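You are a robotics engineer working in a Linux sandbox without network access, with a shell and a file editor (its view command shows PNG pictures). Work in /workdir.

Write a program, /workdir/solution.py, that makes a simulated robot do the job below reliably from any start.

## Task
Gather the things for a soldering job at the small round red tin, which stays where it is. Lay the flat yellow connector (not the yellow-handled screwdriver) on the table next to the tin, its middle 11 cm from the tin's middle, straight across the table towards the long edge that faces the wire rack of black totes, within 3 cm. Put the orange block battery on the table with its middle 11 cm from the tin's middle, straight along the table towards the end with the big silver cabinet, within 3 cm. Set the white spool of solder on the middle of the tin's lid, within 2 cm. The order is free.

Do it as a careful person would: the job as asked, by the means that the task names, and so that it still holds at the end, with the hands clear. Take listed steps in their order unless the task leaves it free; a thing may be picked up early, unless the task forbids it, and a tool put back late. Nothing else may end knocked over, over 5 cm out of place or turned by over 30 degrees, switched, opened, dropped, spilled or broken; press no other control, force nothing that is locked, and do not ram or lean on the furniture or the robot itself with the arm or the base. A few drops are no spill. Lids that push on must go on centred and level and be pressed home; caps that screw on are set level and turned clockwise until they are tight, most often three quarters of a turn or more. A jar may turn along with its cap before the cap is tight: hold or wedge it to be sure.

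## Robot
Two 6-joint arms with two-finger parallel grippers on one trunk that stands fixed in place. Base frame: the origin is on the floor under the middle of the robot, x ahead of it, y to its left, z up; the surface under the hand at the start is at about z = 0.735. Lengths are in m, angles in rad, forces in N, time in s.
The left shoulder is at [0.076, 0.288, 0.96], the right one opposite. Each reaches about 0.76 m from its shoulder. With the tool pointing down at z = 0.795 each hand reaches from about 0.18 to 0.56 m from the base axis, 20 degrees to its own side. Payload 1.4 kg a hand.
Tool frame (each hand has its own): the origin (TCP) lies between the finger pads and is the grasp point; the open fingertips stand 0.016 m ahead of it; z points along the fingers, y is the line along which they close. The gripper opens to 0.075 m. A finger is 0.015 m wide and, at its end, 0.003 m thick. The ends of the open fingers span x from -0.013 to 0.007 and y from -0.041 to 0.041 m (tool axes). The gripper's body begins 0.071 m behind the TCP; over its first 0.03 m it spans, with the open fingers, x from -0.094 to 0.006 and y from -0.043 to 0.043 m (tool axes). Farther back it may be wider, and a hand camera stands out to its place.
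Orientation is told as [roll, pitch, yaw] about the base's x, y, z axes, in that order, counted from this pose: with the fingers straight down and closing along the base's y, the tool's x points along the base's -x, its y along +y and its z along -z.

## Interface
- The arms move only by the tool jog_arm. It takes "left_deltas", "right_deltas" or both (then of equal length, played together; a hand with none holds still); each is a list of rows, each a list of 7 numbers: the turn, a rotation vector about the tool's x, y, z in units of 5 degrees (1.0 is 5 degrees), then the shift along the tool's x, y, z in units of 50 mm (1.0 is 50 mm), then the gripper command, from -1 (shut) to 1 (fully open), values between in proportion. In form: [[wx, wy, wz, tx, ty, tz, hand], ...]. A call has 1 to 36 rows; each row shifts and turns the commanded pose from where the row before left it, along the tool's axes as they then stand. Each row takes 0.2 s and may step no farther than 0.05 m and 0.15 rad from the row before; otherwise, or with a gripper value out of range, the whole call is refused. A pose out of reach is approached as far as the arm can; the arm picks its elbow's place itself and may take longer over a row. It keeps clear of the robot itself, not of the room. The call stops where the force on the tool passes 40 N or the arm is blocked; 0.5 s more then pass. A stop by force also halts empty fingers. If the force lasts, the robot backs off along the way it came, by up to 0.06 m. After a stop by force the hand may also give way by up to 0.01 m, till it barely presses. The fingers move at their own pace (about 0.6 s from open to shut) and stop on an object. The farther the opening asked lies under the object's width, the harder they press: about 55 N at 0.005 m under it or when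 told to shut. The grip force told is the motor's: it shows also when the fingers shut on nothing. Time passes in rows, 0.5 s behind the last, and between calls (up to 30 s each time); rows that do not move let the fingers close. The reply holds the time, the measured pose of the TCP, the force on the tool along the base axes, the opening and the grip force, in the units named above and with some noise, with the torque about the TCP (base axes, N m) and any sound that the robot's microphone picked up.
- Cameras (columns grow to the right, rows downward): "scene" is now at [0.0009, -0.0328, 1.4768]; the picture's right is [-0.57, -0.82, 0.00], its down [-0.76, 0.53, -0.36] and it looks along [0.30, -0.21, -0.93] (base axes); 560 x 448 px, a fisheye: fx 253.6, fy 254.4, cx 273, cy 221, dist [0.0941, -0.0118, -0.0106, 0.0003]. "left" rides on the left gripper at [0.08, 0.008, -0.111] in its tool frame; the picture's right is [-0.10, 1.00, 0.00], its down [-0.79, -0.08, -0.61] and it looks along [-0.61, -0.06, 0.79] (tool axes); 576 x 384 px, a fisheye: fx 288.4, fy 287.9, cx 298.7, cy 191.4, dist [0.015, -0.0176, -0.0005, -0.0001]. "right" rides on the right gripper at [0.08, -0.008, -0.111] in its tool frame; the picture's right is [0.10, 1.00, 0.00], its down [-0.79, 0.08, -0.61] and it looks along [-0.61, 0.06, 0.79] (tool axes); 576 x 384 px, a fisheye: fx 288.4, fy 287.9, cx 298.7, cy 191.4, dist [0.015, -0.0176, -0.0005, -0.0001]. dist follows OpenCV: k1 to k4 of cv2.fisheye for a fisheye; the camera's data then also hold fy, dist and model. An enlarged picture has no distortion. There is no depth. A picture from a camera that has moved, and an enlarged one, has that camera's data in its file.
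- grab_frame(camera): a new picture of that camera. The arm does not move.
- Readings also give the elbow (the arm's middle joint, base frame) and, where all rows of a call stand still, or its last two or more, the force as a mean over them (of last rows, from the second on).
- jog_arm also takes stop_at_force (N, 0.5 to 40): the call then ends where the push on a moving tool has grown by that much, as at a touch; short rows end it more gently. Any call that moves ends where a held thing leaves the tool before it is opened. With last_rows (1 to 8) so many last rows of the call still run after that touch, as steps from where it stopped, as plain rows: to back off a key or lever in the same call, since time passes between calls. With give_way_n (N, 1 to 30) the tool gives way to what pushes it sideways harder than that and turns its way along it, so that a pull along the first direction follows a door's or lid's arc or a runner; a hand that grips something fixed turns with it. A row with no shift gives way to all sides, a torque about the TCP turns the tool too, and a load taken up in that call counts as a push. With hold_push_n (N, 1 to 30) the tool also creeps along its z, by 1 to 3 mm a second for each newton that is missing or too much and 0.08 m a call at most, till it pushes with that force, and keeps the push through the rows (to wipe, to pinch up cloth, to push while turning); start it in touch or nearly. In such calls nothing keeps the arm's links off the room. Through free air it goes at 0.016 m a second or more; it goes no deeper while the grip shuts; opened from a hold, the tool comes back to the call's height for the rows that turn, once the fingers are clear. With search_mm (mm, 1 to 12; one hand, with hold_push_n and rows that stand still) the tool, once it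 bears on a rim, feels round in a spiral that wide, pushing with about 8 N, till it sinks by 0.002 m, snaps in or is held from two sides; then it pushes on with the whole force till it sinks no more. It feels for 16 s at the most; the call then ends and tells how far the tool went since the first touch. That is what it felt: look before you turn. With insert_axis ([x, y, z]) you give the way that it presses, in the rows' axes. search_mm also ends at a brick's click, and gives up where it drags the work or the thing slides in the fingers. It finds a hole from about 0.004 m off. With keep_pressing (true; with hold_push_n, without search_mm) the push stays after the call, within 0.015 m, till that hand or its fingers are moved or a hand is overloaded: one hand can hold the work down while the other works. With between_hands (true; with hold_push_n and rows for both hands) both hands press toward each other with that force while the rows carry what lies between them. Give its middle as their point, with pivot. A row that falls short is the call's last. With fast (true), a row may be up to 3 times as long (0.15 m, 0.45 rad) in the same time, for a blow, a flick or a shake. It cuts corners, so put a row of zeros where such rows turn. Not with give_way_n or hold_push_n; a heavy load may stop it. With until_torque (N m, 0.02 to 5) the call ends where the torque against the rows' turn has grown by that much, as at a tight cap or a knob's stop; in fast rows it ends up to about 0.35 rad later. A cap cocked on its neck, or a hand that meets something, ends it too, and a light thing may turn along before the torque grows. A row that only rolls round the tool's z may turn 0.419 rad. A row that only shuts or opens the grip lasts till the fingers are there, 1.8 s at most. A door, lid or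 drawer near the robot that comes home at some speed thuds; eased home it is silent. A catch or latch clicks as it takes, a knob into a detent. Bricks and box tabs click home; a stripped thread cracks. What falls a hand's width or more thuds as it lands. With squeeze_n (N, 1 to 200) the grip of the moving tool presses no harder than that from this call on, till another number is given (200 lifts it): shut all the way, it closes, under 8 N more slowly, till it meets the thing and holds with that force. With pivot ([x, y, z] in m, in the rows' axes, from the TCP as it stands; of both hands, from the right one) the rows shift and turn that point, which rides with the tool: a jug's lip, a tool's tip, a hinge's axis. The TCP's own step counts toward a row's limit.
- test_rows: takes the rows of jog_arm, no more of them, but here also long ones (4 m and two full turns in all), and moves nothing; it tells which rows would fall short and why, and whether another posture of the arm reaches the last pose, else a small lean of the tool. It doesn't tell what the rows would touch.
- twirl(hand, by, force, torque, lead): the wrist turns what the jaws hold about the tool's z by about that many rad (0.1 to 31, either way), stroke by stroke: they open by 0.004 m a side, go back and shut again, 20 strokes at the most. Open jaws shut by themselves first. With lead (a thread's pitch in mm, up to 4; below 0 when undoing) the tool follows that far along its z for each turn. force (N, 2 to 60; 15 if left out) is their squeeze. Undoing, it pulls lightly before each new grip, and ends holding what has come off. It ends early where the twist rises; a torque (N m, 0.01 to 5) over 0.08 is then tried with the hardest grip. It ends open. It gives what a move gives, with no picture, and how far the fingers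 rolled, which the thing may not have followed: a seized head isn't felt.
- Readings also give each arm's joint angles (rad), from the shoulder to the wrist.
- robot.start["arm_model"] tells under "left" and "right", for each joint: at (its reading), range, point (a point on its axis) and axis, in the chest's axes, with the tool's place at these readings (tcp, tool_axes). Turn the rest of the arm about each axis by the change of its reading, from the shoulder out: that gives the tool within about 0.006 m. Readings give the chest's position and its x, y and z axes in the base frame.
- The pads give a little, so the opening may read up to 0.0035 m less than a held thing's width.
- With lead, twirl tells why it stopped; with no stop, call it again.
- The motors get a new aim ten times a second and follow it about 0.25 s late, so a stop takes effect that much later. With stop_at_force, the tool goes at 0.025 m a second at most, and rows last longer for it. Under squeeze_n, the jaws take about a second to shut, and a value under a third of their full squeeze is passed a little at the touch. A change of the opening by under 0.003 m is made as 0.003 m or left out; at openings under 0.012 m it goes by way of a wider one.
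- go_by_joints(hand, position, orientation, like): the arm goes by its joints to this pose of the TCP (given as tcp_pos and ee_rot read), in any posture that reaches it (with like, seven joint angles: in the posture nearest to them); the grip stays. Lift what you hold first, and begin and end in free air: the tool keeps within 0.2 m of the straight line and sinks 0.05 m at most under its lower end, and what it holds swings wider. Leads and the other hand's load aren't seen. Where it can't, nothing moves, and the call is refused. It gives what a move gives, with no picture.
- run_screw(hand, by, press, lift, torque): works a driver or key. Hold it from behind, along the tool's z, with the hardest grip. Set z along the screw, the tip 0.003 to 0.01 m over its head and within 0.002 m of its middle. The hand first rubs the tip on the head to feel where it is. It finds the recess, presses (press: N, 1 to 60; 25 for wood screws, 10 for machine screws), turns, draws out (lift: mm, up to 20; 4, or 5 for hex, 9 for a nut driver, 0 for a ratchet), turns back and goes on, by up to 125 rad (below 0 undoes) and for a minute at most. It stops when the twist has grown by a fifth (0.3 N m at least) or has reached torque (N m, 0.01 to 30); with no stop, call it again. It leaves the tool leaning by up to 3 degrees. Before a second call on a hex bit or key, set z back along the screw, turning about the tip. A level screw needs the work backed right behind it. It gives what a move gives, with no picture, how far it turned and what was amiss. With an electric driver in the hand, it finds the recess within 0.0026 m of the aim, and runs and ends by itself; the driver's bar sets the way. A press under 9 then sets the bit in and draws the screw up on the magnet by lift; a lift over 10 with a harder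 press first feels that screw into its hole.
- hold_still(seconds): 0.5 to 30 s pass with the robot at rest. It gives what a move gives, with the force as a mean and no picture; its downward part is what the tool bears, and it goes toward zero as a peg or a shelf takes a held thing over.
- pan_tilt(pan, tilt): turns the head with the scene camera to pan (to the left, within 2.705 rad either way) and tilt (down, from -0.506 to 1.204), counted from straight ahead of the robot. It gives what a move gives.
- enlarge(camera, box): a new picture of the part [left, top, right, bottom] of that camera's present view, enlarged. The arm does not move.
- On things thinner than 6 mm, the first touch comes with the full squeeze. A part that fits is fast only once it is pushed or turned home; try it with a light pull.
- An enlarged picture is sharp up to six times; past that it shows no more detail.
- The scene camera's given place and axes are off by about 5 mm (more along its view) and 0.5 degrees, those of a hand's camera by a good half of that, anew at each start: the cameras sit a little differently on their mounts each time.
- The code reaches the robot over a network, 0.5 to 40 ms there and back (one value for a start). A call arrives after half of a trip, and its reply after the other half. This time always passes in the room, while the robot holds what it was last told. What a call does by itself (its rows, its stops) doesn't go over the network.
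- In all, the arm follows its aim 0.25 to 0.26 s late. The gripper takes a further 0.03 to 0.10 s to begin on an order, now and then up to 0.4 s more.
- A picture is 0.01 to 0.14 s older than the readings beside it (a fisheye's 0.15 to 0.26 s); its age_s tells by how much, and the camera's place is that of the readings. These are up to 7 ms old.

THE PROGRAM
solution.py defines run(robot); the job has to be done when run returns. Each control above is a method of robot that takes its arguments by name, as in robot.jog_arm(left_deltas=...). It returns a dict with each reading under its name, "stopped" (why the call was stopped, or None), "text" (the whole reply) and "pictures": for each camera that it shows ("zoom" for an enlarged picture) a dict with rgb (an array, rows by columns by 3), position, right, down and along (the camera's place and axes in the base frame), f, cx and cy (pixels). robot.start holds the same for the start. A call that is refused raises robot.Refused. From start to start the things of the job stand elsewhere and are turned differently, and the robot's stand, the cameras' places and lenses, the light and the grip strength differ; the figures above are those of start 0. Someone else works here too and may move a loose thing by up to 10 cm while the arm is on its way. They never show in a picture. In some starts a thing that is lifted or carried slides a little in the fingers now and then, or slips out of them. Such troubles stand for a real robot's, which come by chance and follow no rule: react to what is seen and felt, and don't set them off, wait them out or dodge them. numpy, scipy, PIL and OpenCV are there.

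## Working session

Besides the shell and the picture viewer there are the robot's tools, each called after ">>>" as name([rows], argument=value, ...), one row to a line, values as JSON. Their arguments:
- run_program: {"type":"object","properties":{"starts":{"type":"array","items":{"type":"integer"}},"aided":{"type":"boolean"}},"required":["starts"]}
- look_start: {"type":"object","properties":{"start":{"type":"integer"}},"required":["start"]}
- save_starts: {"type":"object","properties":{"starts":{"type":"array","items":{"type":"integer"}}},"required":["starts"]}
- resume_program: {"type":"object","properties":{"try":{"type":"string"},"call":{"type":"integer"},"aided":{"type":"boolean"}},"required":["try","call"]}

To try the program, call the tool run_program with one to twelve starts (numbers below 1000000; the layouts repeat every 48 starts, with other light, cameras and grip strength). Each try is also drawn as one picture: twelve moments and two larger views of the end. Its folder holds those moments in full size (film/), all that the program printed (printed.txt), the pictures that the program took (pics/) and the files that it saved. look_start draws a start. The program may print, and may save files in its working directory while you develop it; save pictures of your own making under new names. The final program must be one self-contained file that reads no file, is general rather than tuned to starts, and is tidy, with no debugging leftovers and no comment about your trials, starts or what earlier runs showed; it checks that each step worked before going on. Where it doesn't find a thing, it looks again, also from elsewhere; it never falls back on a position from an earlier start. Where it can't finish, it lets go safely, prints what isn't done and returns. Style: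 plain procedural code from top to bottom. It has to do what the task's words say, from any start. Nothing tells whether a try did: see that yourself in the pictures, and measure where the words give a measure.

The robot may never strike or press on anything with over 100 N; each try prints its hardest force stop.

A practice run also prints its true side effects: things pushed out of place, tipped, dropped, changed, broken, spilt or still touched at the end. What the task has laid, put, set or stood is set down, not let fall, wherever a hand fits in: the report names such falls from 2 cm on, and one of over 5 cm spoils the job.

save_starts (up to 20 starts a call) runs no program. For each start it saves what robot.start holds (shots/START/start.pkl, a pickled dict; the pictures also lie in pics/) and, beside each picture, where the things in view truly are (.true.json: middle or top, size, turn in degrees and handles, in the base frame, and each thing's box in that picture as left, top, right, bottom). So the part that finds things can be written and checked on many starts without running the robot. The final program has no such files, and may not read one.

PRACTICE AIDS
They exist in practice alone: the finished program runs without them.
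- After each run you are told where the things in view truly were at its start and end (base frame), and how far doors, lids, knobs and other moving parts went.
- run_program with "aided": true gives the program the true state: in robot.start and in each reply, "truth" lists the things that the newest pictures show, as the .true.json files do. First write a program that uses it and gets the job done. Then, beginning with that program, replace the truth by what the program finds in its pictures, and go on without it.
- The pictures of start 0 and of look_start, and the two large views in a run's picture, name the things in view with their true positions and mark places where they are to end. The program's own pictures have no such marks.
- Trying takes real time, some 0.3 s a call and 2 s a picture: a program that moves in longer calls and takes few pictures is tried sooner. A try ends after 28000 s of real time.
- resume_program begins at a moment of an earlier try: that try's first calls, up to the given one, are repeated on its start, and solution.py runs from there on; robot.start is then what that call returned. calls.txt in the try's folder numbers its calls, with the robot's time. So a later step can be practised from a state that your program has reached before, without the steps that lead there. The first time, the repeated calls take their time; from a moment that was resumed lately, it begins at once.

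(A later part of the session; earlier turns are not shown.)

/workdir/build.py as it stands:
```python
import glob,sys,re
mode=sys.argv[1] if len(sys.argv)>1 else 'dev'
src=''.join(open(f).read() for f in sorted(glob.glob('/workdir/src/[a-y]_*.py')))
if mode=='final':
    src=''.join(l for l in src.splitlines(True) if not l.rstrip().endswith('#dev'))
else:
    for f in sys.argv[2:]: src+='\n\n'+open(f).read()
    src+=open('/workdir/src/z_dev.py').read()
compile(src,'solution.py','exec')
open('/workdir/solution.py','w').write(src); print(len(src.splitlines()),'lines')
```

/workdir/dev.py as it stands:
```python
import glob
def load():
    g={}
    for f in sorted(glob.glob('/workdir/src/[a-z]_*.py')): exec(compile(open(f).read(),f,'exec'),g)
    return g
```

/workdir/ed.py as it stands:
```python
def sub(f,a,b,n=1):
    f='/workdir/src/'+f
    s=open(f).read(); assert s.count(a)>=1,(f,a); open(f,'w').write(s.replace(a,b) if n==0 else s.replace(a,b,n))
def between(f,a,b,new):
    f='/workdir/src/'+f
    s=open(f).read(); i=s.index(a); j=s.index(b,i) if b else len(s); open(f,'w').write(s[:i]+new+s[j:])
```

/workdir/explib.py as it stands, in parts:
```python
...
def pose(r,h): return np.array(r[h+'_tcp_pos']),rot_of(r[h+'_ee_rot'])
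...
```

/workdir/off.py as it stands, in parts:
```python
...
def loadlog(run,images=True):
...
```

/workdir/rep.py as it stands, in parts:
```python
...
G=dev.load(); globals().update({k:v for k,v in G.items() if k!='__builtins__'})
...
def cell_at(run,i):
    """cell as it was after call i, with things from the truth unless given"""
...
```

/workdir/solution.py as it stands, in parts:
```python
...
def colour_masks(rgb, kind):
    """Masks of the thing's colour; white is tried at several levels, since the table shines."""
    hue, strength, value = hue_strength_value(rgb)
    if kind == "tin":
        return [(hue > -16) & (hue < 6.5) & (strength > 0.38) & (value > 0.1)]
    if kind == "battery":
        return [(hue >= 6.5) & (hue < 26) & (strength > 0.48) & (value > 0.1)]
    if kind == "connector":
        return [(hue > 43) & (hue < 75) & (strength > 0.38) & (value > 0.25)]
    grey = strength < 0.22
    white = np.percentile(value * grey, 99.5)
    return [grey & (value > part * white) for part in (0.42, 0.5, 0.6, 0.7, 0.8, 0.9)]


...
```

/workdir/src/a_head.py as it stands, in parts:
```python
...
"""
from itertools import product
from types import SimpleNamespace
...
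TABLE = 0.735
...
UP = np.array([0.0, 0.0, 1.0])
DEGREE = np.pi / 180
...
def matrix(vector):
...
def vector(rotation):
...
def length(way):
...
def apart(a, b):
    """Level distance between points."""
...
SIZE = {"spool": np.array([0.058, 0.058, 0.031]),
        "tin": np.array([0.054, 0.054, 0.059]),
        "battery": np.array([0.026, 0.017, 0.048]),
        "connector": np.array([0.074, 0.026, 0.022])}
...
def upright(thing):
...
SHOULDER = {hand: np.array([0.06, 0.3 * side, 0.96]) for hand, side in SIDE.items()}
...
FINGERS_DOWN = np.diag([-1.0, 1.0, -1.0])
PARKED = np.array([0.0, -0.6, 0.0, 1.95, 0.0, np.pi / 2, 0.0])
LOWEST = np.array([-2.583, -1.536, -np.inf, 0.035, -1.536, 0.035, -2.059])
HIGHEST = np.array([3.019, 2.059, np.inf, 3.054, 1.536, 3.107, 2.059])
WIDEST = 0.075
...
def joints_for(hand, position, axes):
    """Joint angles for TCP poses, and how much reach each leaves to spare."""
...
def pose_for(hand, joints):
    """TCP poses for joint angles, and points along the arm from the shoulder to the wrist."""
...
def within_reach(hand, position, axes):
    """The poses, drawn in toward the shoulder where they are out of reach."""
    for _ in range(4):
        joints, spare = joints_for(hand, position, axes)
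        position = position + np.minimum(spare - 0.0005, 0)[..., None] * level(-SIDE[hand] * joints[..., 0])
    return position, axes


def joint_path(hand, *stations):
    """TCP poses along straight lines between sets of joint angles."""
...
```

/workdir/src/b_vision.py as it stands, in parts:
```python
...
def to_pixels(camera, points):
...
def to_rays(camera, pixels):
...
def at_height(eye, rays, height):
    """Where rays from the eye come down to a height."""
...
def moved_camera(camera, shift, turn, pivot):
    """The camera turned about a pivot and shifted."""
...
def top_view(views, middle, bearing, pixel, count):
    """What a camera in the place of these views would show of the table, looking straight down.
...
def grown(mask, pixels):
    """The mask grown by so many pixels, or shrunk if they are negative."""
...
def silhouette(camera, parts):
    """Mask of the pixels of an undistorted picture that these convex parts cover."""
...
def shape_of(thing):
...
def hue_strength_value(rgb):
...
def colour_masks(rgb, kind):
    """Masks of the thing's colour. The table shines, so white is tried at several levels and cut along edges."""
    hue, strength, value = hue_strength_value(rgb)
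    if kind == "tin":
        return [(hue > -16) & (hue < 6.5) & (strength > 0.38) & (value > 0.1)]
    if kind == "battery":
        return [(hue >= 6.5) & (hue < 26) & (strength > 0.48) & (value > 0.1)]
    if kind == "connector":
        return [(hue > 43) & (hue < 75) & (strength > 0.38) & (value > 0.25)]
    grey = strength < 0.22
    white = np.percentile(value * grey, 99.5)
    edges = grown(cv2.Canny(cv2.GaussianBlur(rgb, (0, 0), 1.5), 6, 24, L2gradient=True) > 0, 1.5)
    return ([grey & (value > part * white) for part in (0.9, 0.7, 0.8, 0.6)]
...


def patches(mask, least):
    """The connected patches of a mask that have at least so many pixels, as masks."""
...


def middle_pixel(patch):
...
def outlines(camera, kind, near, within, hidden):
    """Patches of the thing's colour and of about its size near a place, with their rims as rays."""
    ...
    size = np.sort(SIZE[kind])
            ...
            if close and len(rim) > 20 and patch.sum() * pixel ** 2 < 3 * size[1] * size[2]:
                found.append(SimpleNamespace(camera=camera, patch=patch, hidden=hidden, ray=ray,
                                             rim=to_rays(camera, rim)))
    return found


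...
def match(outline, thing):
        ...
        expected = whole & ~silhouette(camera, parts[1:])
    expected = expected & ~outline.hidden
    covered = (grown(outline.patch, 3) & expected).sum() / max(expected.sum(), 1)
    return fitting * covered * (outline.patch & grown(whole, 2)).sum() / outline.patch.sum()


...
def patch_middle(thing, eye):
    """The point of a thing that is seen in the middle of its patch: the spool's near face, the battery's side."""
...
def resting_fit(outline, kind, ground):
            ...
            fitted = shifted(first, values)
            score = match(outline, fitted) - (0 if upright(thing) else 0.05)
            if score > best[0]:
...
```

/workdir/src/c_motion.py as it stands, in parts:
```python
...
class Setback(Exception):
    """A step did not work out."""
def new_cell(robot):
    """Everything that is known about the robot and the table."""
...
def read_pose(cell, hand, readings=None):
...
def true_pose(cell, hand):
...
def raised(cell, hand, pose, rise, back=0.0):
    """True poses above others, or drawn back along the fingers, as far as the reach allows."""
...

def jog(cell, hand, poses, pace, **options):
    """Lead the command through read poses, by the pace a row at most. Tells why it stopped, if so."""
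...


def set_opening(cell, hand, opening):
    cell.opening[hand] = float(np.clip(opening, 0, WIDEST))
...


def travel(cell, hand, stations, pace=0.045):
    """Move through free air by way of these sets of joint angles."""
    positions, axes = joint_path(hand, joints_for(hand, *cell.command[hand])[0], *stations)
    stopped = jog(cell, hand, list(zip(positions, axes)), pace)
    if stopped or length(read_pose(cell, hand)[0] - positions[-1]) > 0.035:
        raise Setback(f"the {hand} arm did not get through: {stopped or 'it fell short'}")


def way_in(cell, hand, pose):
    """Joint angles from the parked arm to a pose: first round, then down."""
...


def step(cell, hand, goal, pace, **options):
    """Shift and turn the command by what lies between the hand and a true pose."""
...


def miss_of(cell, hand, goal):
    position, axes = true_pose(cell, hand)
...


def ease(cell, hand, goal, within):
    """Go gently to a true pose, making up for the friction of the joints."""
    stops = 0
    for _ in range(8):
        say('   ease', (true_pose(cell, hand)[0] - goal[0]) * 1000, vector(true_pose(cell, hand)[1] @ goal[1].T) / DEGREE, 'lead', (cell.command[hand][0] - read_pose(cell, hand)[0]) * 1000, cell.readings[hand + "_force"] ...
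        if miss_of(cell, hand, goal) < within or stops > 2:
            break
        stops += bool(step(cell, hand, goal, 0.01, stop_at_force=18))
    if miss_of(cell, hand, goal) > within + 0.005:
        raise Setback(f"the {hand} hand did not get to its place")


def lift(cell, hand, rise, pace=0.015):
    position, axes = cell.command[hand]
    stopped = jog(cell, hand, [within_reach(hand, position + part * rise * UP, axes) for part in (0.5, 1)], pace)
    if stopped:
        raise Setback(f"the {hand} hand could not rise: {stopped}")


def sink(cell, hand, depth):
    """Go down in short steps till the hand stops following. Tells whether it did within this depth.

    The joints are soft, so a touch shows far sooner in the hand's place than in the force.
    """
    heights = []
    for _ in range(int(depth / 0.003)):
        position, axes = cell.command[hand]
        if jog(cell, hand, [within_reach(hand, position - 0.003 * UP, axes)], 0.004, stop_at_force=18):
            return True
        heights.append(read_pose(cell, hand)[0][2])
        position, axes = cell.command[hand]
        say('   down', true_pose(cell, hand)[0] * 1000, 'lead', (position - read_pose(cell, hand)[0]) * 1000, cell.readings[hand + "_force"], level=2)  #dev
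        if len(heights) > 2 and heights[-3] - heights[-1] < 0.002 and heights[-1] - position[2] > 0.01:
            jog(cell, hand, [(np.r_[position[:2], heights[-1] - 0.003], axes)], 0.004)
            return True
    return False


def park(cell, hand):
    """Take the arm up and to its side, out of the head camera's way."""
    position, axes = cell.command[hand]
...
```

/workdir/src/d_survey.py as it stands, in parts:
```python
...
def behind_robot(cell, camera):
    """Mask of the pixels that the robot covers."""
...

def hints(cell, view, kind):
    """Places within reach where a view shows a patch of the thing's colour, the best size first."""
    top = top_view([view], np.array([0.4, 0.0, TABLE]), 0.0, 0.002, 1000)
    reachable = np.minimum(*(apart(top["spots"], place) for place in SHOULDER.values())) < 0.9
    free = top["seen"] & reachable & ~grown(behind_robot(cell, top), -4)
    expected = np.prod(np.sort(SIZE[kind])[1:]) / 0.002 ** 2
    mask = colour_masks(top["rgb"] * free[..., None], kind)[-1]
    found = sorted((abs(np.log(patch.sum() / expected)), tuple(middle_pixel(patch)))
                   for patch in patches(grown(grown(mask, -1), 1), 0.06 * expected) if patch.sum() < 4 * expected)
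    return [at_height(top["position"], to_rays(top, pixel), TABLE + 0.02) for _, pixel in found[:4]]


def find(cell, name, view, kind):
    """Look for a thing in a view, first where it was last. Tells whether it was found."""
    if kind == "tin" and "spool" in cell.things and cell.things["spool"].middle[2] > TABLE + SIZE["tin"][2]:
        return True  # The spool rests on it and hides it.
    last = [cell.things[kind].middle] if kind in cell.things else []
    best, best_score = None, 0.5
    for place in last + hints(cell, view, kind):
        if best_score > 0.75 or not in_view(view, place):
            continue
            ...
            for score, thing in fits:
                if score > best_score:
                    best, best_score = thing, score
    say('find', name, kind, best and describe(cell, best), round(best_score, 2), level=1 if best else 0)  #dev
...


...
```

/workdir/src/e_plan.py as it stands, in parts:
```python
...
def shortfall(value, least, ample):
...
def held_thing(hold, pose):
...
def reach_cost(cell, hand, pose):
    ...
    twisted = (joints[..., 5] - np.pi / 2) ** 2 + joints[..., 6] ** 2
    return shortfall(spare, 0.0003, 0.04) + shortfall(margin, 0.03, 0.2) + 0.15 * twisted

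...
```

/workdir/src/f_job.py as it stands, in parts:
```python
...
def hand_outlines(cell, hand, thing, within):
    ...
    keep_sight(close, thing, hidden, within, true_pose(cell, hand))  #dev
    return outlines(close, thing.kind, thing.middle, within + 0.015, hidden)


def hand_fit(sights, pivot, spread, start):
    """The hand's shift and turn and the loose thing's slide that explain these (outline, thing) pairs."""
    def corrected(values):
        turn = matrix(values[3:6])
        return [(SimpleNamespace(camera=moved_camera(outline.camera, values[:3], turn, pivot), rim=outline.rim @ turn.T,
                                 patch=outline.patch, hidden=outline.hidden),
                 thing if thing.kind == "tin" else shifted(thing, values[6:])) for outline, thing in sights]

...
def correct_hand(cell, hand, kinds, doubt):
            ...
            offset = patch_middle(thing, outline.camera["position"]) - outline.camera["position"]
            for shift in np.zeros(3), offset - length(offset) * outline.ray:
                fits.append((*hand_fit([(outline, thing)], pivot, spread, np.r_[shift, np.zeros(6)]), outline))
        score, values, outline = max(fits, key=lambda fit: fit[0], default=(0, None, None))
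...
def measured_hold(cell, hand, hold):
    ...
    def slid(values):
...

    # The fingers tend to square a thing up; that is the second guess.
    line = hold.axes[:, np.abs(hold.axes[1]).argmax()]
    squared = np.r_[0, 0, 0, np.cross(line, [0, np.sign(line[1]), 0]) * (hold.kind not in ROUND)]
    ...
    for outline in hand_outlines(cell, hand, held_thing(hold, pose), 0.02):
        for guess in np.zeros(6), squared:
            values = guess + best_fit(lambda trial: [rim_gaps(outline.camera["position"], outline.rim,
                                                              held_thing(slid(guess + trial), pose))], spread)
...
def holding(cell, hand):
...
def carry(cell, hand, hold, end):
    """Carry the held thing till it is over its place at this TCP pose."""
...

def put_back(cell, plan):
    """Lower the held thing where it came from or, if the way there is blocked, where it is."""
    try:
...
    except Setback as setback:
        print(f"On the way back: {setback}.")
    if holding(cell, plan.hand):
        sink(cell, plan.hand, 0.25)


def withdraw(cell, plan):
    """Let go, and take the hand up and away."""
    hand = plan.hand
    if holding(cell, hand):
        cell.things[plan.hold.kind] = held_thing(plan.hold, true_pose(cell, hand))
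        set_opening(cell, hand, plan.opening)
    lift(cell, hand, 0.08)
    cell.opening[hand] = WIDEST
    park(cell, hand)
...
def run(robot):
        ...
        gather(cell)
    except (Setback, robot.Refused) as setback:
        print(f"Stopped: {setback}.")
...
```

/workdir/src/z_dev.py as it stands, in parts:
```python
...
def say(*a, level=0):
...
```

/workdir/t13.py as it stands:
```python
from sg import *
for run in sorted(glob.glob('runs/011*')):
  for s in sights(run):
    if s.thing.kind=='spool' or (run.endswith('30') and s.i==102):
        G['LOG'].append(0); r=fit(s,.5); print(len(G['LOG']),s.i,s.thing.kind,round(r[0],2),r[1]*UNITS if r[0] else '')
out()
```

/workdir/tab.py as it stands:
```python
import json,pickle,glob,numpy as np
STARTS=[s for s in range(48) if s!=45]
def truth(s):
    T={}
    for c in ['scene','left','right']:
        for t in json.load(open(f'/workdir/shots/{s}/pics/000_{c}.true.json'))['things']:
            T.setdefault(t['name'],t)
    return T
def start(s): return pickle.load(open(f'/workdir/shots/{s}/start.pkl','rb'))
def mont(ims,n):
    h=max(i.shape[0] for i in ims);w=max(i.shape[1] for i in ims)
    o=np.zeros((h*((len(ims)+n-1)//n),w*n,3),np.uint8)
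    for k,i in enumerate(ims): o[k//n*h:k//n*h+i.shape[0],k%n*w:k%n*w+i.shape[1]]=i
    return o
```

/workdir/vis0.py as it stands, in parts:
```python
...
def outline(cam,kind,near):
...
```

View /workdir/pics/fits.jpg

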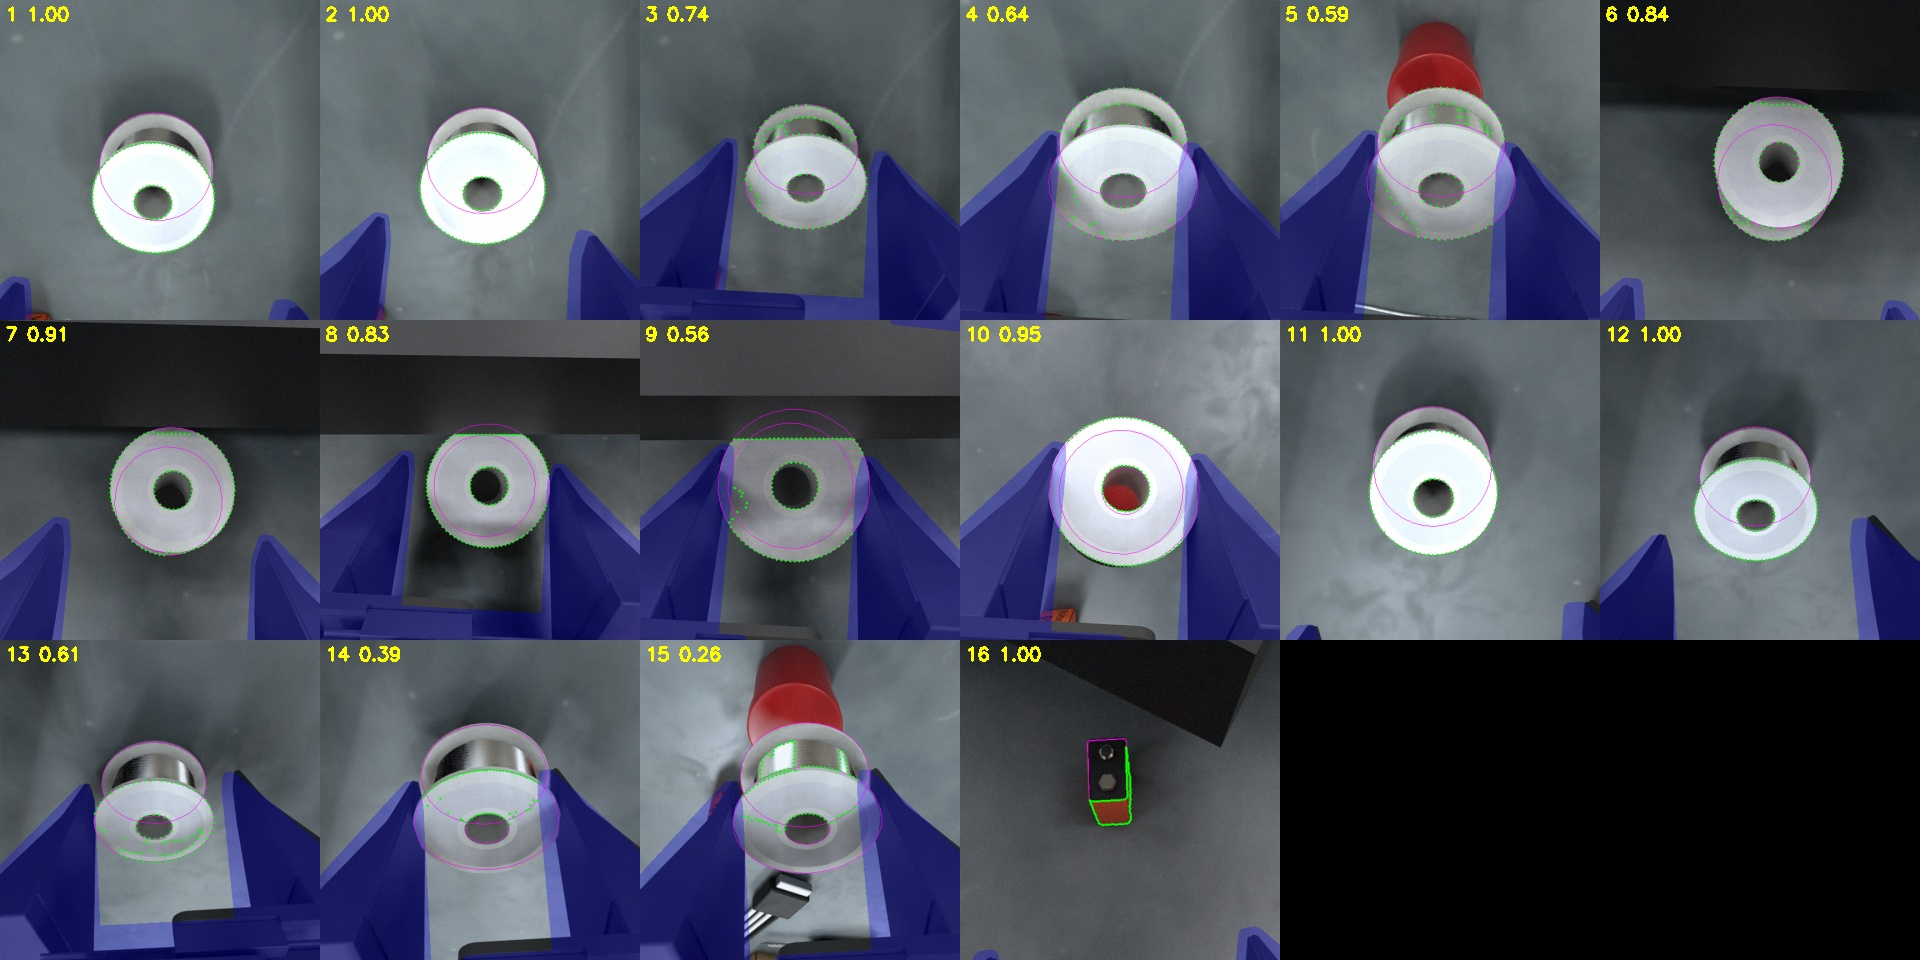

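```bash
cd /workdir && python - <<'E'
from ed import *
sub('b_vision.py','''    """Masks of the thing's colour. The table shines, so white is tried at several levels and cut along edges."""''',
'''    """Masks of the thing's colour; white is tried at several levels, since the table shines."""''')
between('b_vision.py','    edges = grown(cv2.Canny','def patches','''    return [grey & (value > part * white) for part in (0.9, 0.8, 0.7, 0.6)]


''')
sub('b_vision.py','''                found.append(SimpleNamespace(camera=camera, patch=patch, hidden=hidden, ray=ray,
                                             rim=to_rays(camera, rim)))
    return found
''','''                found.append(SimpleNamespace(camera=camera, patch=patch, filled=True, hidden=hidden, ray=ray,
                                             rim=to_rays(camera, rim)))
    return found


def edge_outlines(camera, thing, hidden):
    """The sharp edges round where a thing should be, as one outline; they last where a shadow greys its white."""
    near = grown(silhouette(camera, shape_of(thing)), 0.08 * camera["f"])
    edges = (cv2.Canny(cv2.GaussianBlur(camera["rgb"], (0, 0), 1.5), 8, 24, L2gradient=True) > 0) & near & ~hidden
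    rim = to_rays(camera, np.argwhere(edges)[::6, ::-1])
    return [SimpleNamespace(camera=camera, patch=edges, filled=False, hidden=hidden, ray=None, rim=rim)] * (len(rim) > 20)
''')
sub('b_vision.py','''    expected = expected & ~outline.hidden
''','''    if not outline.filled:
        border = ((whole & ~grown(whole, -1)) | (expected & ~grown(expected, -1))) & ~outline.hidden
        return (grown(outline.patch, 3) & border).sum() / max(border.sum(), 1)
    expected = expected & ~outline.hidden
''')
sub('f_job.py','''    return outlines(close, thing.kind, thing.middle, within + 0.015, hidden)
''','''    found = outlines(close, thing.kind, thing.middle, within + 0.015, hidden)
    return found + (edge_outlines(close, thing, hidden) if thing.kind == "spool" else [])
''')
sub('f_job.py','''        return [(SimpleNamespace(camera=moved_camera(outline.camera, values[:3], turn, pivot), rim=outline.rim @ turn.T,
                                 patch=outline.patch, hidden=outline.hidden),
''','''        return [(SimpleNamespace(**{**vars(outline), "rim": outline.rim @ turn.T,
                                    "camera": moved_camera(outline.camera, values[:3], turn, pivot)}),
''')
sub('f_job.py','''            for shift in np.zeros(3), offset - length(offset) * outline.ray:
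''','''            for shift in [np.zeros(3)] + ([offset - length(offset) * outline.ray] if outline.filled else []):
''')
E
cat >> sg.py <<'E'
def cands(s):
    th=s.thing
    return outlines(s.camera,th.kind,th.middle,s.within+.015,s.hidden)+(edge_outlines(s.camera,th,s.hidden) if th.kind=='spool' else [])
def fit(s,doubt=1.0,only=None):
    spread=np.array([0.01]*3+[3*DEGREE]*3+[0.005,0.005,8*DEGREE])*doubt; fits=[]; th=s.thing
    for ol in cands(s):
        if only is not None and ol.filled!=only: continue
        off=patch_middle(th,s.camera['position'])-s.camera['position']
        for sh in [np.zeros(3)]+([off-length(off)*ol.ray] if ol.filled else []):
            fits.append(hand_fit([(ol,th)],s.pose[0],spread,np.r_[sh,np.zeros(6)]))
    return max(fits,key=lambda f:f[0],default=(0,None))
E
sed -i 's/fit(s,.5)/fit(s,.5,False)/' t13.py; python t13.py
```

```text
1 104 spool 1.0 [-4.7  1.8 -1.7 -1.2 -1.2  0.2  1.2 -0.2  0.6]
2 110 spool 1.0 [ 0.7  1.5 -2.   0.3 -0.3 -0.   0.2 -0.1  0.3]
3 116 spool 1.0 [ 1.  -1.  -0.7 -0.1  0.2 -0.  -0.2 -0.1 -0.1]
4 120 spool 0.99 [ 0.8 -0.2 -0.8  0.1 -0.2  0.2  0.  -0.  -1.4]
5 125 spool 1.0 [ 0.1 -0.5  0.   0.  -0.  -0.1  0.1 -0.5  0.6]
6 266 spool 1.0 [-1.5 -1.7 -5.8 -1.9 -2.   0.3  0.7  0.9 -0.2]
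7 272 spool 1.0 [ 1.3 -2.9 -0.1 -0.2  0.5  0.2 -0.   1.2 -0.1]
8 277 spool 0.86 [ 0.3 -2.   0.7  0.   0.2  0.   0.   0.6 -0.1]
9 281 spool 0.71 [-0.3  3.  -0.1  0.3  0.3  0.1  0.3 -0.5 -0.6]
10 286 spool 0.78 [-1.3  2.5  1.6  0.7  0.5 -0.   0.3 -0.5  0.2]
11 100 spool 1.0 [ 2.7 -4.4 -4.1 -0.7 -1.6  0.  -0.4  1.5 -0.2]
12 106 spool 1.0 [ 1.5  0.2  0.7 -0.1  0.2  0.2 -0.2 -0.6 -1.4]
13 112 spool 0.96 [ 1.7  0.7 -0.   0.6  0.7 -0.  -0.4 -0.1  0.1]
14 118 spool 0.98 [-1.5 -2.   0.2  0.9  0.9 -0.1  0.5  0.7  0.4]
15 123 spool 0.99 [-0.8 -2.4 -0.4  1.4  0.3 -0.1  0.6  0.7  0.5]
16 102 battery 0 
```

View /workdir/pics/fits.jpg

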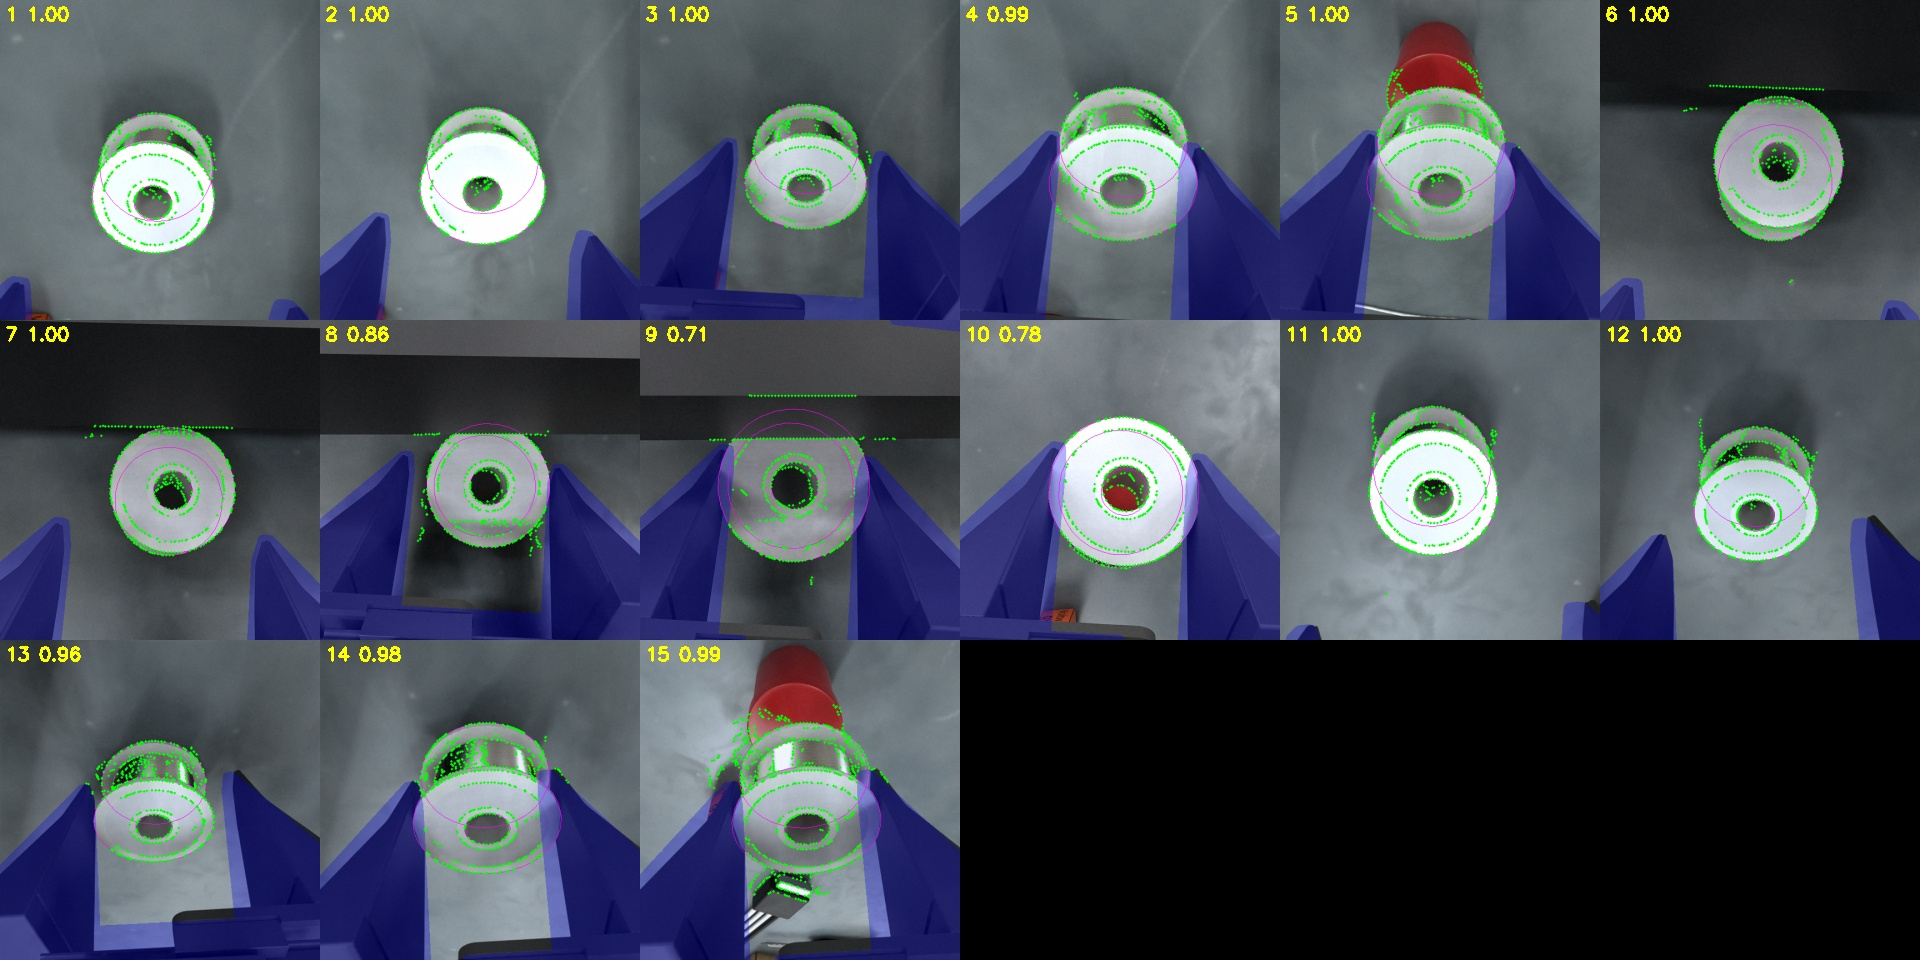

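```bash
cd /workdir && python - <<'E'
from ed import *
sub('b_vision.py','return (grown(outline.patch, 3) & border).sum() / max(border.sum(), 1)','return ((grown(outline.patch, 3) & border).sum() / max(border.sum(), 1)) ** 2')
sub('b_vision.py','- (0 if upright(thing) else 0.05)','- (0 if upright(thing) else 0.12)')
sub('a_head.py','np.minimum(spare - 0.0005, 0)','np.minimum(spare - 0.002, 0)')
sub('a_head.py','''"""The poses, drawn in toward the shoulder where they are out of reach."""''','''"""The poses, drawn in toward the shoulder where the elbow would have to straighten."""''')
sub('e_plan.py','shortfall(spare, 0.0003, 0.04)','shortfall(spare, 0.0018, 0.04)')
between('c_motion.py','def jog(','def set_opening','''def go_to(cell, hand, pose):
    """Go by the joints to a read pose. This also settles where the command stands."""
    orientation = Rotation.from_matrix(pose[1] @ FINGERS_DOWN).as_euler("xyz")
    cell.command[hand] = pose
    with suppress(cell.robot.Refused):
        cell.readings = cell.robot.go_by_joints(hand=hand, position=pose[0].tolist(), orientation=orientation.tolist(),
                                                like=joints_for(hand, *pose)[0].tolist())


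def jog(cell, hand, poses, pace):
    """Lead the command through read poses, by the pace a row at most, and check that the hand follows."""
    position, axes = cell.command[hand]
    rows, stopped = [], None
    for goal, goal_axes in poses:
        twist = vector(axes.T @ goal_axes)
        count = int(max(length(goal - position), length(twist) / 3) / pace) + 1
        for _ in range(count):
            row = [*(twist / count / (5 * DEGREE)), *((goal - position) @ axes / count / 0.05),
                   2 * cell.opening[hand] / WIDEST - 1]
            rows.append([float(value) for value in row])
            axes = axes @ matrix(twist / count)
        position = goal
    while rows and not stopped:
        cell.readings = cell.robot.jog_arm(**{hand + "_deltas": rows[:36]})
        rows, stopped = rows[36:], cell.readings["stopped"]
    cell.command[hand] = position, axes
    if stopped or length(position - read_pose(cell, hand)[0]) > 0.025:
        say('STOP', hand, stopped, cell.readings[hand + "_force"], (position - read_pose(cell, hand)[0]) * 1000)  #dev
        go_to(cell, hand, read_pose(cell, hand))
        raise Setback(stopped or f"the {hand} hand did not follow")


''')
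between('c_motion.py','def travel(','def way_in','''def travel(cell, hand, stations, pace=0.045):
    """Move through free air by way of these sets of joint angles."""
    jog(cell, hand, zip(*joint_path(hand, joints_for(hand, *cell.command[hand])[0], *stations)), pace)


''')
between('c_motion.py','def step(','def miss_of','')
between('c_motion.py','def ease(',None,'''def ease(cell, hand, goal, within):
    """Go gently to a true pose, moving the command on by what friction leaves of the way."""
    for _ in range(8):
        say('   ease', (true_pose(cell, hand)[0] - goal[0]) * 1000, vector(true_pose(cell, hand)[1] @ goal[1].T) / DEGREE, 'lead', (cell.command[hand][0] - read_pose(cell, hand)[0]) * 1000, cell.readings[hand + "_force"], level=2)  #dev
        if miss_of(cell, hand, goal) < within:
            return
        (position, axes), (aim, aim_axes) = true_pose(cell, hand), cell.command[hand]
        jog(cell, hand, [within_reach(hand, aim + goal[0] - position, goal[1] @ axes.T @ aim_axes)], 0.006)
    if miss_of(cell, hand, goal) > within + 0.005:
        raise Setback(f"the {hand} hand did not get to its place")


def lift(cell, hand, rise, pace=0.012):
    """Raise the hand straight up; at the end of its reach it is drawn in, at that of a joint it tilts."""
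    position, axes = cell.command[hand]
    rises = np.linspace(0, rise, int(rise / 0.025) + 2)[1:, None] * UP
    joints = joints_for(hand, *within_reach(hand, position + rises, axes))[0]
    jog(cell, hand, zip(*pose_for(hand, joints.clip(LOWEST + 0.02, HIGHEST - 0.02))[:2]), pace)


def sink(cell, hand, depth):
    """Go down in short steps till the hand stops following. Tells whether it did within this depth.

    The joints are soft, so a touch shows far sooner in the hand's place than in the force.
    """
    heights = []
    for _ in range(int(depth / 0.002)):
        position, axes = cell.command[hand]
        jog(cell, hand, [within_reach(hand, position - 0.002 * UP, axes)], 0.004)
        heights.append(read_pose(cell, hand)[0][2])
        say('   down', true_pose(cell, hand)[0] * 1000, 'lead', (cell.command[hand][0] - read_pose(cell, hand)[0]) * 1000, cell.readings[hand + "_force"], level=2)  #dev
        under_way = heights[0] - heights[-1] > 0.005 or heights[-1] - position[2] > 0.01
        if under_way and len(heights) > 2 and heights[-3] - heights[-1] < 0.001:
            jog(cell, hand, [(position + 0.001 * UP, axes)], 0.004)
            return True
    return False


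def park(cell, hand):
    """Take the arm up and to its side, out of the head camera's way."""
    for _ in range(3):
        with suppress(Setback):
            lift(cell, hand, max(1.12 - cell.command[hand][0][2], 0), 0.04)
            travel(cell, hand, [np.r_[joints_for(hand, *cell.command[hand])[0][0], PARKED[1:]], PARKED])
            break
    go_to(cell, hand, pose_for(hand, PARKED)[:2])
    cell.error[hand] = np.zeros(3), np.eye(3)
''')
sub('a_head.py','from itertools','from contextlib import suppress\nfrom itertools')
sub('f_job.py','''    if holding(cell, hand):
        cell.things[plan.hold.kind] = held_thing(plan.hold, true_pose(cell, hand))
        set_opening(cell, hand, plan.opening)
    lift(cell, hand, 0.08)
''','''    with suppress(Setback):
        if holding(cell, hand):
            cell.things[plan.hold.kind] = held_thing(plan.hold, true_pose(cell, hand))
            set_opening(cell, hand, plan.opening)
        lift(cell, hand, 0.08)
''')
between('f_job.py','def put_back','def withdraw','''def put_back(cell, plan):
    """Lower the held thing where it came from or, if the way there is blocked, where it is."""
    with suppress(Setback):
        carry(cell, plan.hand, plan.hold, plan.grip)
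        ease(cell, plan.hand, raised(cell, plan.hand, plan.grip, 0.03), 0.005)
    with suppress(Setback):
        if holding(cell, plan.hand):
            sink(cell, plan.hand, 0.25)


''')
sub('f_job.py','''    # The fingers tend to square a thing up; that is the second guess.
''','''    # The fingers tend to square a thing up, and it may swing about the line between them.
''')
sub('f_job.py','''        for guess in np.zeros(6), squared:
''','''        for guess in [np.zeros(6), squared] + [np.r_[0, 0, 0, 0, swing * DEGREE, 0] for swing in (-15, 15)]:
''')
sub('f_job.py','''            if score > best_score:
                best, best_score = slid(values), score''','''            if score > best_score + 0.03:
                best, best_score = slid(values), score''')
between('d_survey.py','    mask = colour_masks(top','def find(','''    found = sorted((abs(np.log(patch.sum() / expected)), tuple(middle_pixel(patch)))
                   for mask in colour_masks(top["rgb"] * free[..., None], kind)[::2]
                   for patch in patches(grown(grown(mask, -1), 1), 0.06 * expected) if patch.sum() < 4 * expected)
    places = []
    for _, pixel in found:
        place = at_height(top["position"], to_rays(top, pixel), TABLE + 0.02)
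        if all(apart(place, other) > 0.04 for other in places):
            places.append(place)
    return places[:8]


''')
sub('d_survey.py','best, best_score = None, 0.5','best, best_score = None, 0.62')
sub('d_survey.py','if best_score > 0.75 or','if best_score > 0.8 or')
sub('f_job.py','except (Setback, robot.Refused) as','except (Setback, robot.Refused) as')
E
cat > t14.py <<'E'
from rep import *
import tab
L=loadlog('runs/011_start2')
cell=cell_at('runs/011_start2',16)
for i in 17,27,33:
    H=hints(cell,L[i][2]['pictures']['scene'],'spool'); print(i,[(h[:2]*1000).round() for h in H])
class R: pass
ranks={}
for s in tab.STARTS:
    rb=R(); rb.start=tab.start(s); cell=new_cell(rb); T=tab.truth(s); v=rb.start['pictures']['scene']
    sc={t['name'] for t in __import__('json').load(open(f'/workdir/shots/{s}/pics/000_scene.true.json'))['things']}
    for k,nm in G['NAME'].items():
        if nm not in sc: continue
        H=hints(cell,v,k); r=[j for j,h in enumerate(H) if apart(h,np.array(T[nm]['centre']))<.05]
        ranks.setdefault(k,[]).append(f"{s}:{r[0] if r else 'X'}") if r[:1]!=[0] else 0
print(ranks)
E
python t14.py; python build.py dev
```

```text
17 [array([ 526., -490.]), array([630., 400.]), array([ 55., 573.]), array([215., 509.]), array([235., 353.]), array([242., 291.]), array([ 794., -664.]), array([ 95., 557.])]
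27 [array([639., 400.]), array([  75., -552.]), array([-413., -716.]), array([-574., -747.]), array([249., 286.]), array([ 232., -450.]), array([ 656., -464.]), array([ 809., -549.])]
33 [array([631., 401.]), array([ 491., -371.]), array([210., 511.]), array([ 813., -500.]), array([ 58., 558.]), array([244., 294.]), array([ 653., -464.]), array([-325.,  959.])]
{'spool': ['0:2', '1:1', '2:6', '5:1', '6:4', '7:3', '8:X', '9:X', '11:1', '13:X', '15:6', '16:5', '17:2', '18:4', '19:3', '20:3', '22:1', '23:X', '25:X', '26:X', '28:2', '30:3', '31:1', '32:2', '33:X', '34:X', '37:2', '38:2', '39:2', '41:X', '43:6', '44:1', '46:1'], 'tin': ['1:2', '6:1', '12:1', '14:1', '18:2', '29:1', '32:1', '33:1', '36:2', '38:1', '39:1', '40:1'], 'battery': ['1:X', '2:X', '6:1', '7:1', '8:1', '9:3', '10:1', '12:2', '14:X', '15:X', '16:1', '17:X', '18:1', '19:1', '21:1', '22:X', '25:1', '27:X', '28:X', '29:1', '33:X', '37:1', '38:1', '40:X', '42:1', '43:1', '47:3'], 'connector': ['7:1', '8:1', '9:1', '11:1', '13:1', '15:X', '17:X', '23:1', '24:1', '25:1', '27:X', '30:1', '31:1', '33:1', '34:1', '35:X', '36:1', '37:1', '38:1', '39:1', '41:1', '44:1']}
1532 lines
```

```bash
cd /workdir && cat > t15.py <<'E'
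from rep import *
L=loadlog('runs/011_start2')
cell=cell_at('runs/011_start2',16)
view=L[17][2]['pictures']['scene']
top = top_view([view], np.array([0.4, 0.0, TABLE]), 0.0, 0.002, 1000)
reachable = np.minimum(*(apart(top["spots"], place) for place in SHOULDER.values())) < 0.9
free = top["seen"] & reachable & ~grown(behind_robot(cell, top), -4)
M=colour_masks(top["rgb"] * free[..., None], 'spool')
a=top['rgb'].copy(); a[~free]=a[~free]*.5+np.array([0,0,100]); b=a.copy(); b[M[2]]=(0,255,0); b[M[0]]=(255,0,0)
p=to_pixels(top,[.182,-.064,.766]).astype(int); print(p, hue_strength_value(top['rgb'])[2][p[1],p[0]-15:p[0]+20:2]*100, np.percentile(hue_strength_value(top['rgb']*free[...,None])[2],99.5))
cv2.imwrite('pics/a.jpg',np.hstack([a[100:900,200:850],b[100:900,200:850]])[...,::-1])
E
python t15.py
```

```text
[394 534] [26.5 26.1 26.  25.9 25.5 25.6 25.8 19.7 18.3 61.6 80.9 80.1 81.3 85.6 65.4 40.4 42.3 43.9] 0.8966531
```

View /workdir/pics/a.jpg

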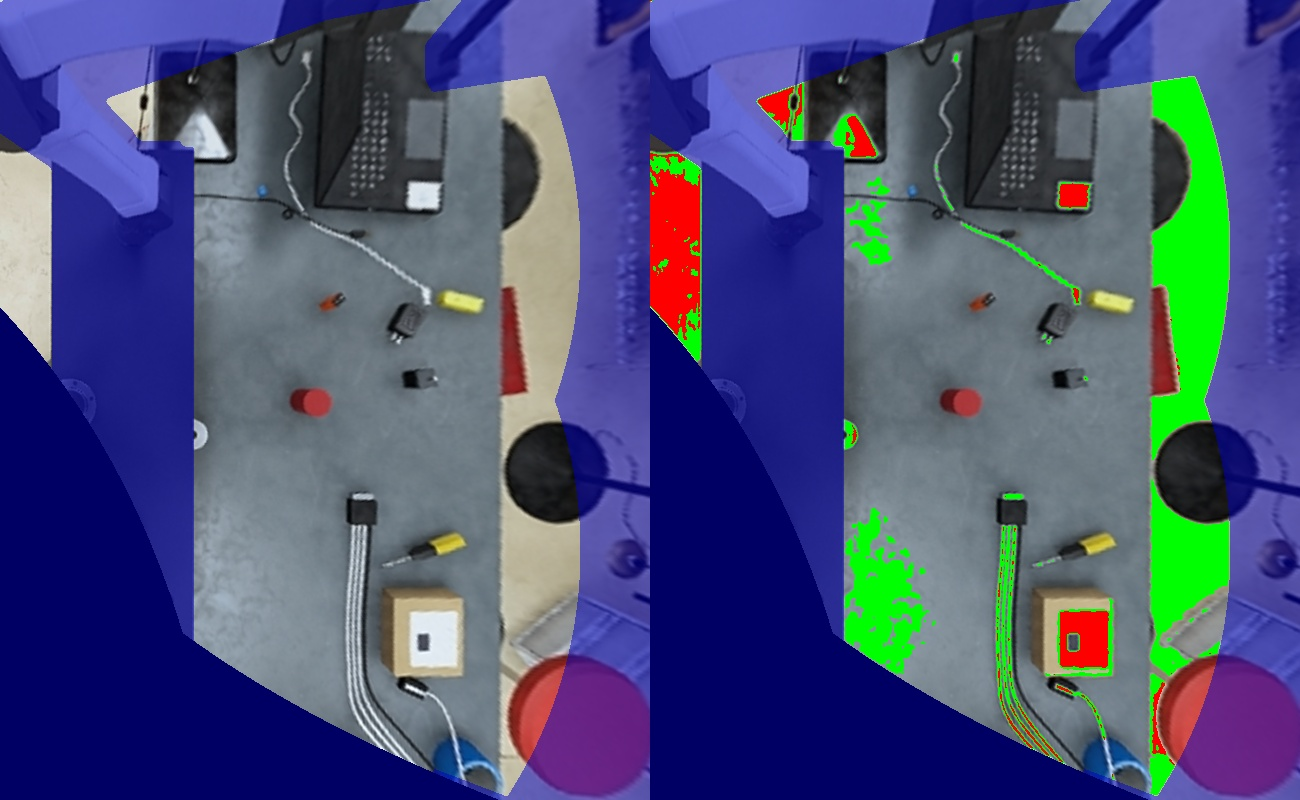

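```bash
cd /workdir && python - <<'E'
from ed import *
between('d_survey.py','def hints(','def find(','''def hints(cell, view, kind):
    """Places within reach where a view shows a patch of the thing's colour, the likeliest first."""
    top = top_view([view], np.array([0.3, 0.0, TABLE]), 0.0, 0.0025, 800)
    reachable = np.minimum(*(apart(top["spots"], place) for place in SHOULDER.values())) < 0.9
    free = top["seen"] & reachable & ~grown(behind_robot(cell, top), -3)
    expected = np.prod(np.sort(SIZE[kind])[1:]) / 0.0025 ** 2
    masks = colour_masks(top["rgb"] * free[..., None], kind)
    likeness, found, places = np.mean(masks, axis=0), [], []
    for mask in masks:
        for patch in patches(grown(grown(mask, -1), 1), 0.06 * expected):
            standing_out = likeness[patch].mean() - likeness[grown(patch, 6) & ~grown(patch, 2)].mean()
            found.append((0.3 * abs(np.log(patch.sum() / expected)) - standing_out, tuple(middle_pixel(patch))))
    for _, pixel in sorted(found):
        place = at_height(top["position"], to_rays(top, pixel), TABLE + 0.02)
        if all(apart(place, other) > 0.04 for other in places):
            places.append(place)
    return places[:6]


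''')
E
cat > t14.py <<'E'
from rep import *
import tab,sys
# rank of the true thing among the hints in the first full survey of each run
for run in sorted(sum([glob.glob('runs/'+a+'*') for a in sys.argv[1:]],[])):
    s=int(run.split('start')[1])%48; T=tab.truth(s); L=loadlog(run)
    g=[i for i,(n,k,r) in enumerate(L) if n=='pan_tilt' and k['tilt']<.5][-1]; i=g+3
    cell=cell_at(run,i); v=L[i][2]['pictures']['scene']; o={}; t=time.time()
    for k,nm in G['NAME'].items():
        H=hints(cell,v,k); r=[j for j,h in enumerate(H) if apart(h,np.array(T[nm]['centre']))<.05]; o[k]=r[0] if r else 'X'
    print(run,o,round(time.time()-t,1))
E
python t14.py 009 011; python build.py dev
```

```text
runs/009_start14 {'tin': 0, 'spool': 1, 'battery': 2, 'connector': 1} 1.6
runs/009_start30 {'tin': 0, 'spool': 0, 'battery': 0, 'connector': 1} 1.6
runs/009_start36 {'tin': 0, 'spool': 1, 'battery': 0, 'connector': 1} 1.3
runs/009_start5 {'tin': 0, 'spool': 2, 'battery': 0, 'connector': 1} 1.7
runs/011_start14 {'tin': 0, 'spool': 1, 'battery': 2, 'connector': 1} 1.5
runs/011_start2 {'tin': 0, 'spool': 'X', 'battery': 0, 'connector': 1} 1.7
runs/011_start3 {'tin': 1, 'spool': 1, 'battery': 1, 'connector': 1} 1.6
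runs/011_start30 {'tin': 0, 'spool': 0, 'battery': 0, 'connector': 1} 1.5
1534 lines
```

```bash
cd /workdir && cat > t15.py <<'E'
from rep import *
L=loadlog('runs/011_start2')
cell=cell_at('runs/011_start2',16)
view=L[17][2]['pictures']['scene']; kind='spool'
top = top_view([view], np.array([0.3, 0.0, TABLE]), 0.0, 0.0025, 800)
reachable = np.minimum(*(apart(top["spots"], place) for place in SHOULDER.values())) < 0.9
free = top["seen"] & reachable & ~grown(behind_robot(cell, top), -3)
expected = np.prod(np.sort(SIZE[kind])[1:]) / 0.0025 ** 2
masks = colour_masks(top["rgb"] * free[..., None], kind)
likeness, found, places = np.mean(masks, axis=0), [], []
for m,mask in enumerate(masks):
    for patch in patches(grown(grown(mask, -1), 1), 0.06 * expected):
        a,b = likeness[patch].mean() , likeness[grown(patch, 6) & ~grown(patch, 2)].mean()
        found.append((round(0.3 * abs(np.log(patch.sum() / expected)) - a+b,2),m,round(a,2),round(b,2),int(patch.sum()), (at_height(top["position"], to_rays(top, middle_pixel(patch)), TABLE + 0.02)[:2]*1000).round().tolist()))
for f in sorted(found)[:28]: print(*f)
E
python t15.py
```

```text
-0.93 1 0.98 0.0 446 [630.0, 400.0]
-0.92 0 1.0 0.0 413 [630.0, 400.0]
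-0.91 2 0.93 0.0 500 [630.0, 400.0]
-0.89 3 0.9 0.0 527 [630.0, 401.0]
-0.82 1 0.96 0.14 536 [55.0, 571.0]
-0.79 1 0.92 0.09 634 [208.0, 510.0]
-0.77 0 1.0 0.17 437 [54.0, 575.0]
-0.74 2 0.92 0.16 583 [55.0, 572.0]
-0.71 2 0.83 0.0 809 [203.0, 512.0]
-0.7 0 1.0 0.21 406 [215.0, 509.0]
-0.69 1 0.83 0.02 783 [795.0, -668.0]
-0.63 3 0.8 0.0 976 [69.0, 566.0]
-0.61 2 0.78 0.02 905 [794.0, -664.0]
-0.61 3 0.77 0.0 910 [201.0, 513.0]
-0.55 0 1.0 0.13 1574 [652.0, -463.0]
-0.49 1 0.96 0.08 1919 [653.0, -464.0]
-0.48 3 0.5 0.0 504 [552.0, 268.0]
-0.46 2 0.93 0.07 2015 [654.0, -464.0]
-0.44 3 0.89 0.02 2218 [656.0, -467.0]
-0.41 0 1.0 0.18 140 [792.0, -662.0]
-0.41 2 0.76 0.0 164 [195.0, -66.0]
-0.4 1 0.79 0.0 146 [196.0, -66.0]
-0.4 2 0.74 0.16 298 [95.0, 556.0]
-0.38 3 0.68 0.0 200 [195.0, -66.0]
-0.35 1 0.75 0.22 971 [827.0, 579.0]
-0.31 2 0.7 0.14 1220 [512.0, -518.0]
-0.29 2 0.71 0.07 168 [652.0, -591.0]
-0.25 1 0.83 0.2 151 [95.0, 547.0]
```

```bash
cd /workdir && python - <<'E'
from ed import *
sub('d_survey.py','0.3 * abs(np.log','0.15 * abs(np.log'); sub('d_survey.py','places[:6]','places[:12]')
E
python t14.py 011; python build.py dev
```

```text
runs/011_start14 {'tin': 0, 'spool': 1, 'battery': 1, 'connector': 1} 1.5
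runs/011_start2 {'tin': 0, 'spool': 5, 'battery': 0, 'connector': 1} 1.8
runs/011_start3 {'tin': 1, 'spool': 1, 'battery': 1, 'connector': 1} 1.6
runs/011_start30 {'tin': 0, 'spool': 0, 'battery': 0, 'connector': 1} 1.5
1534 lines
```

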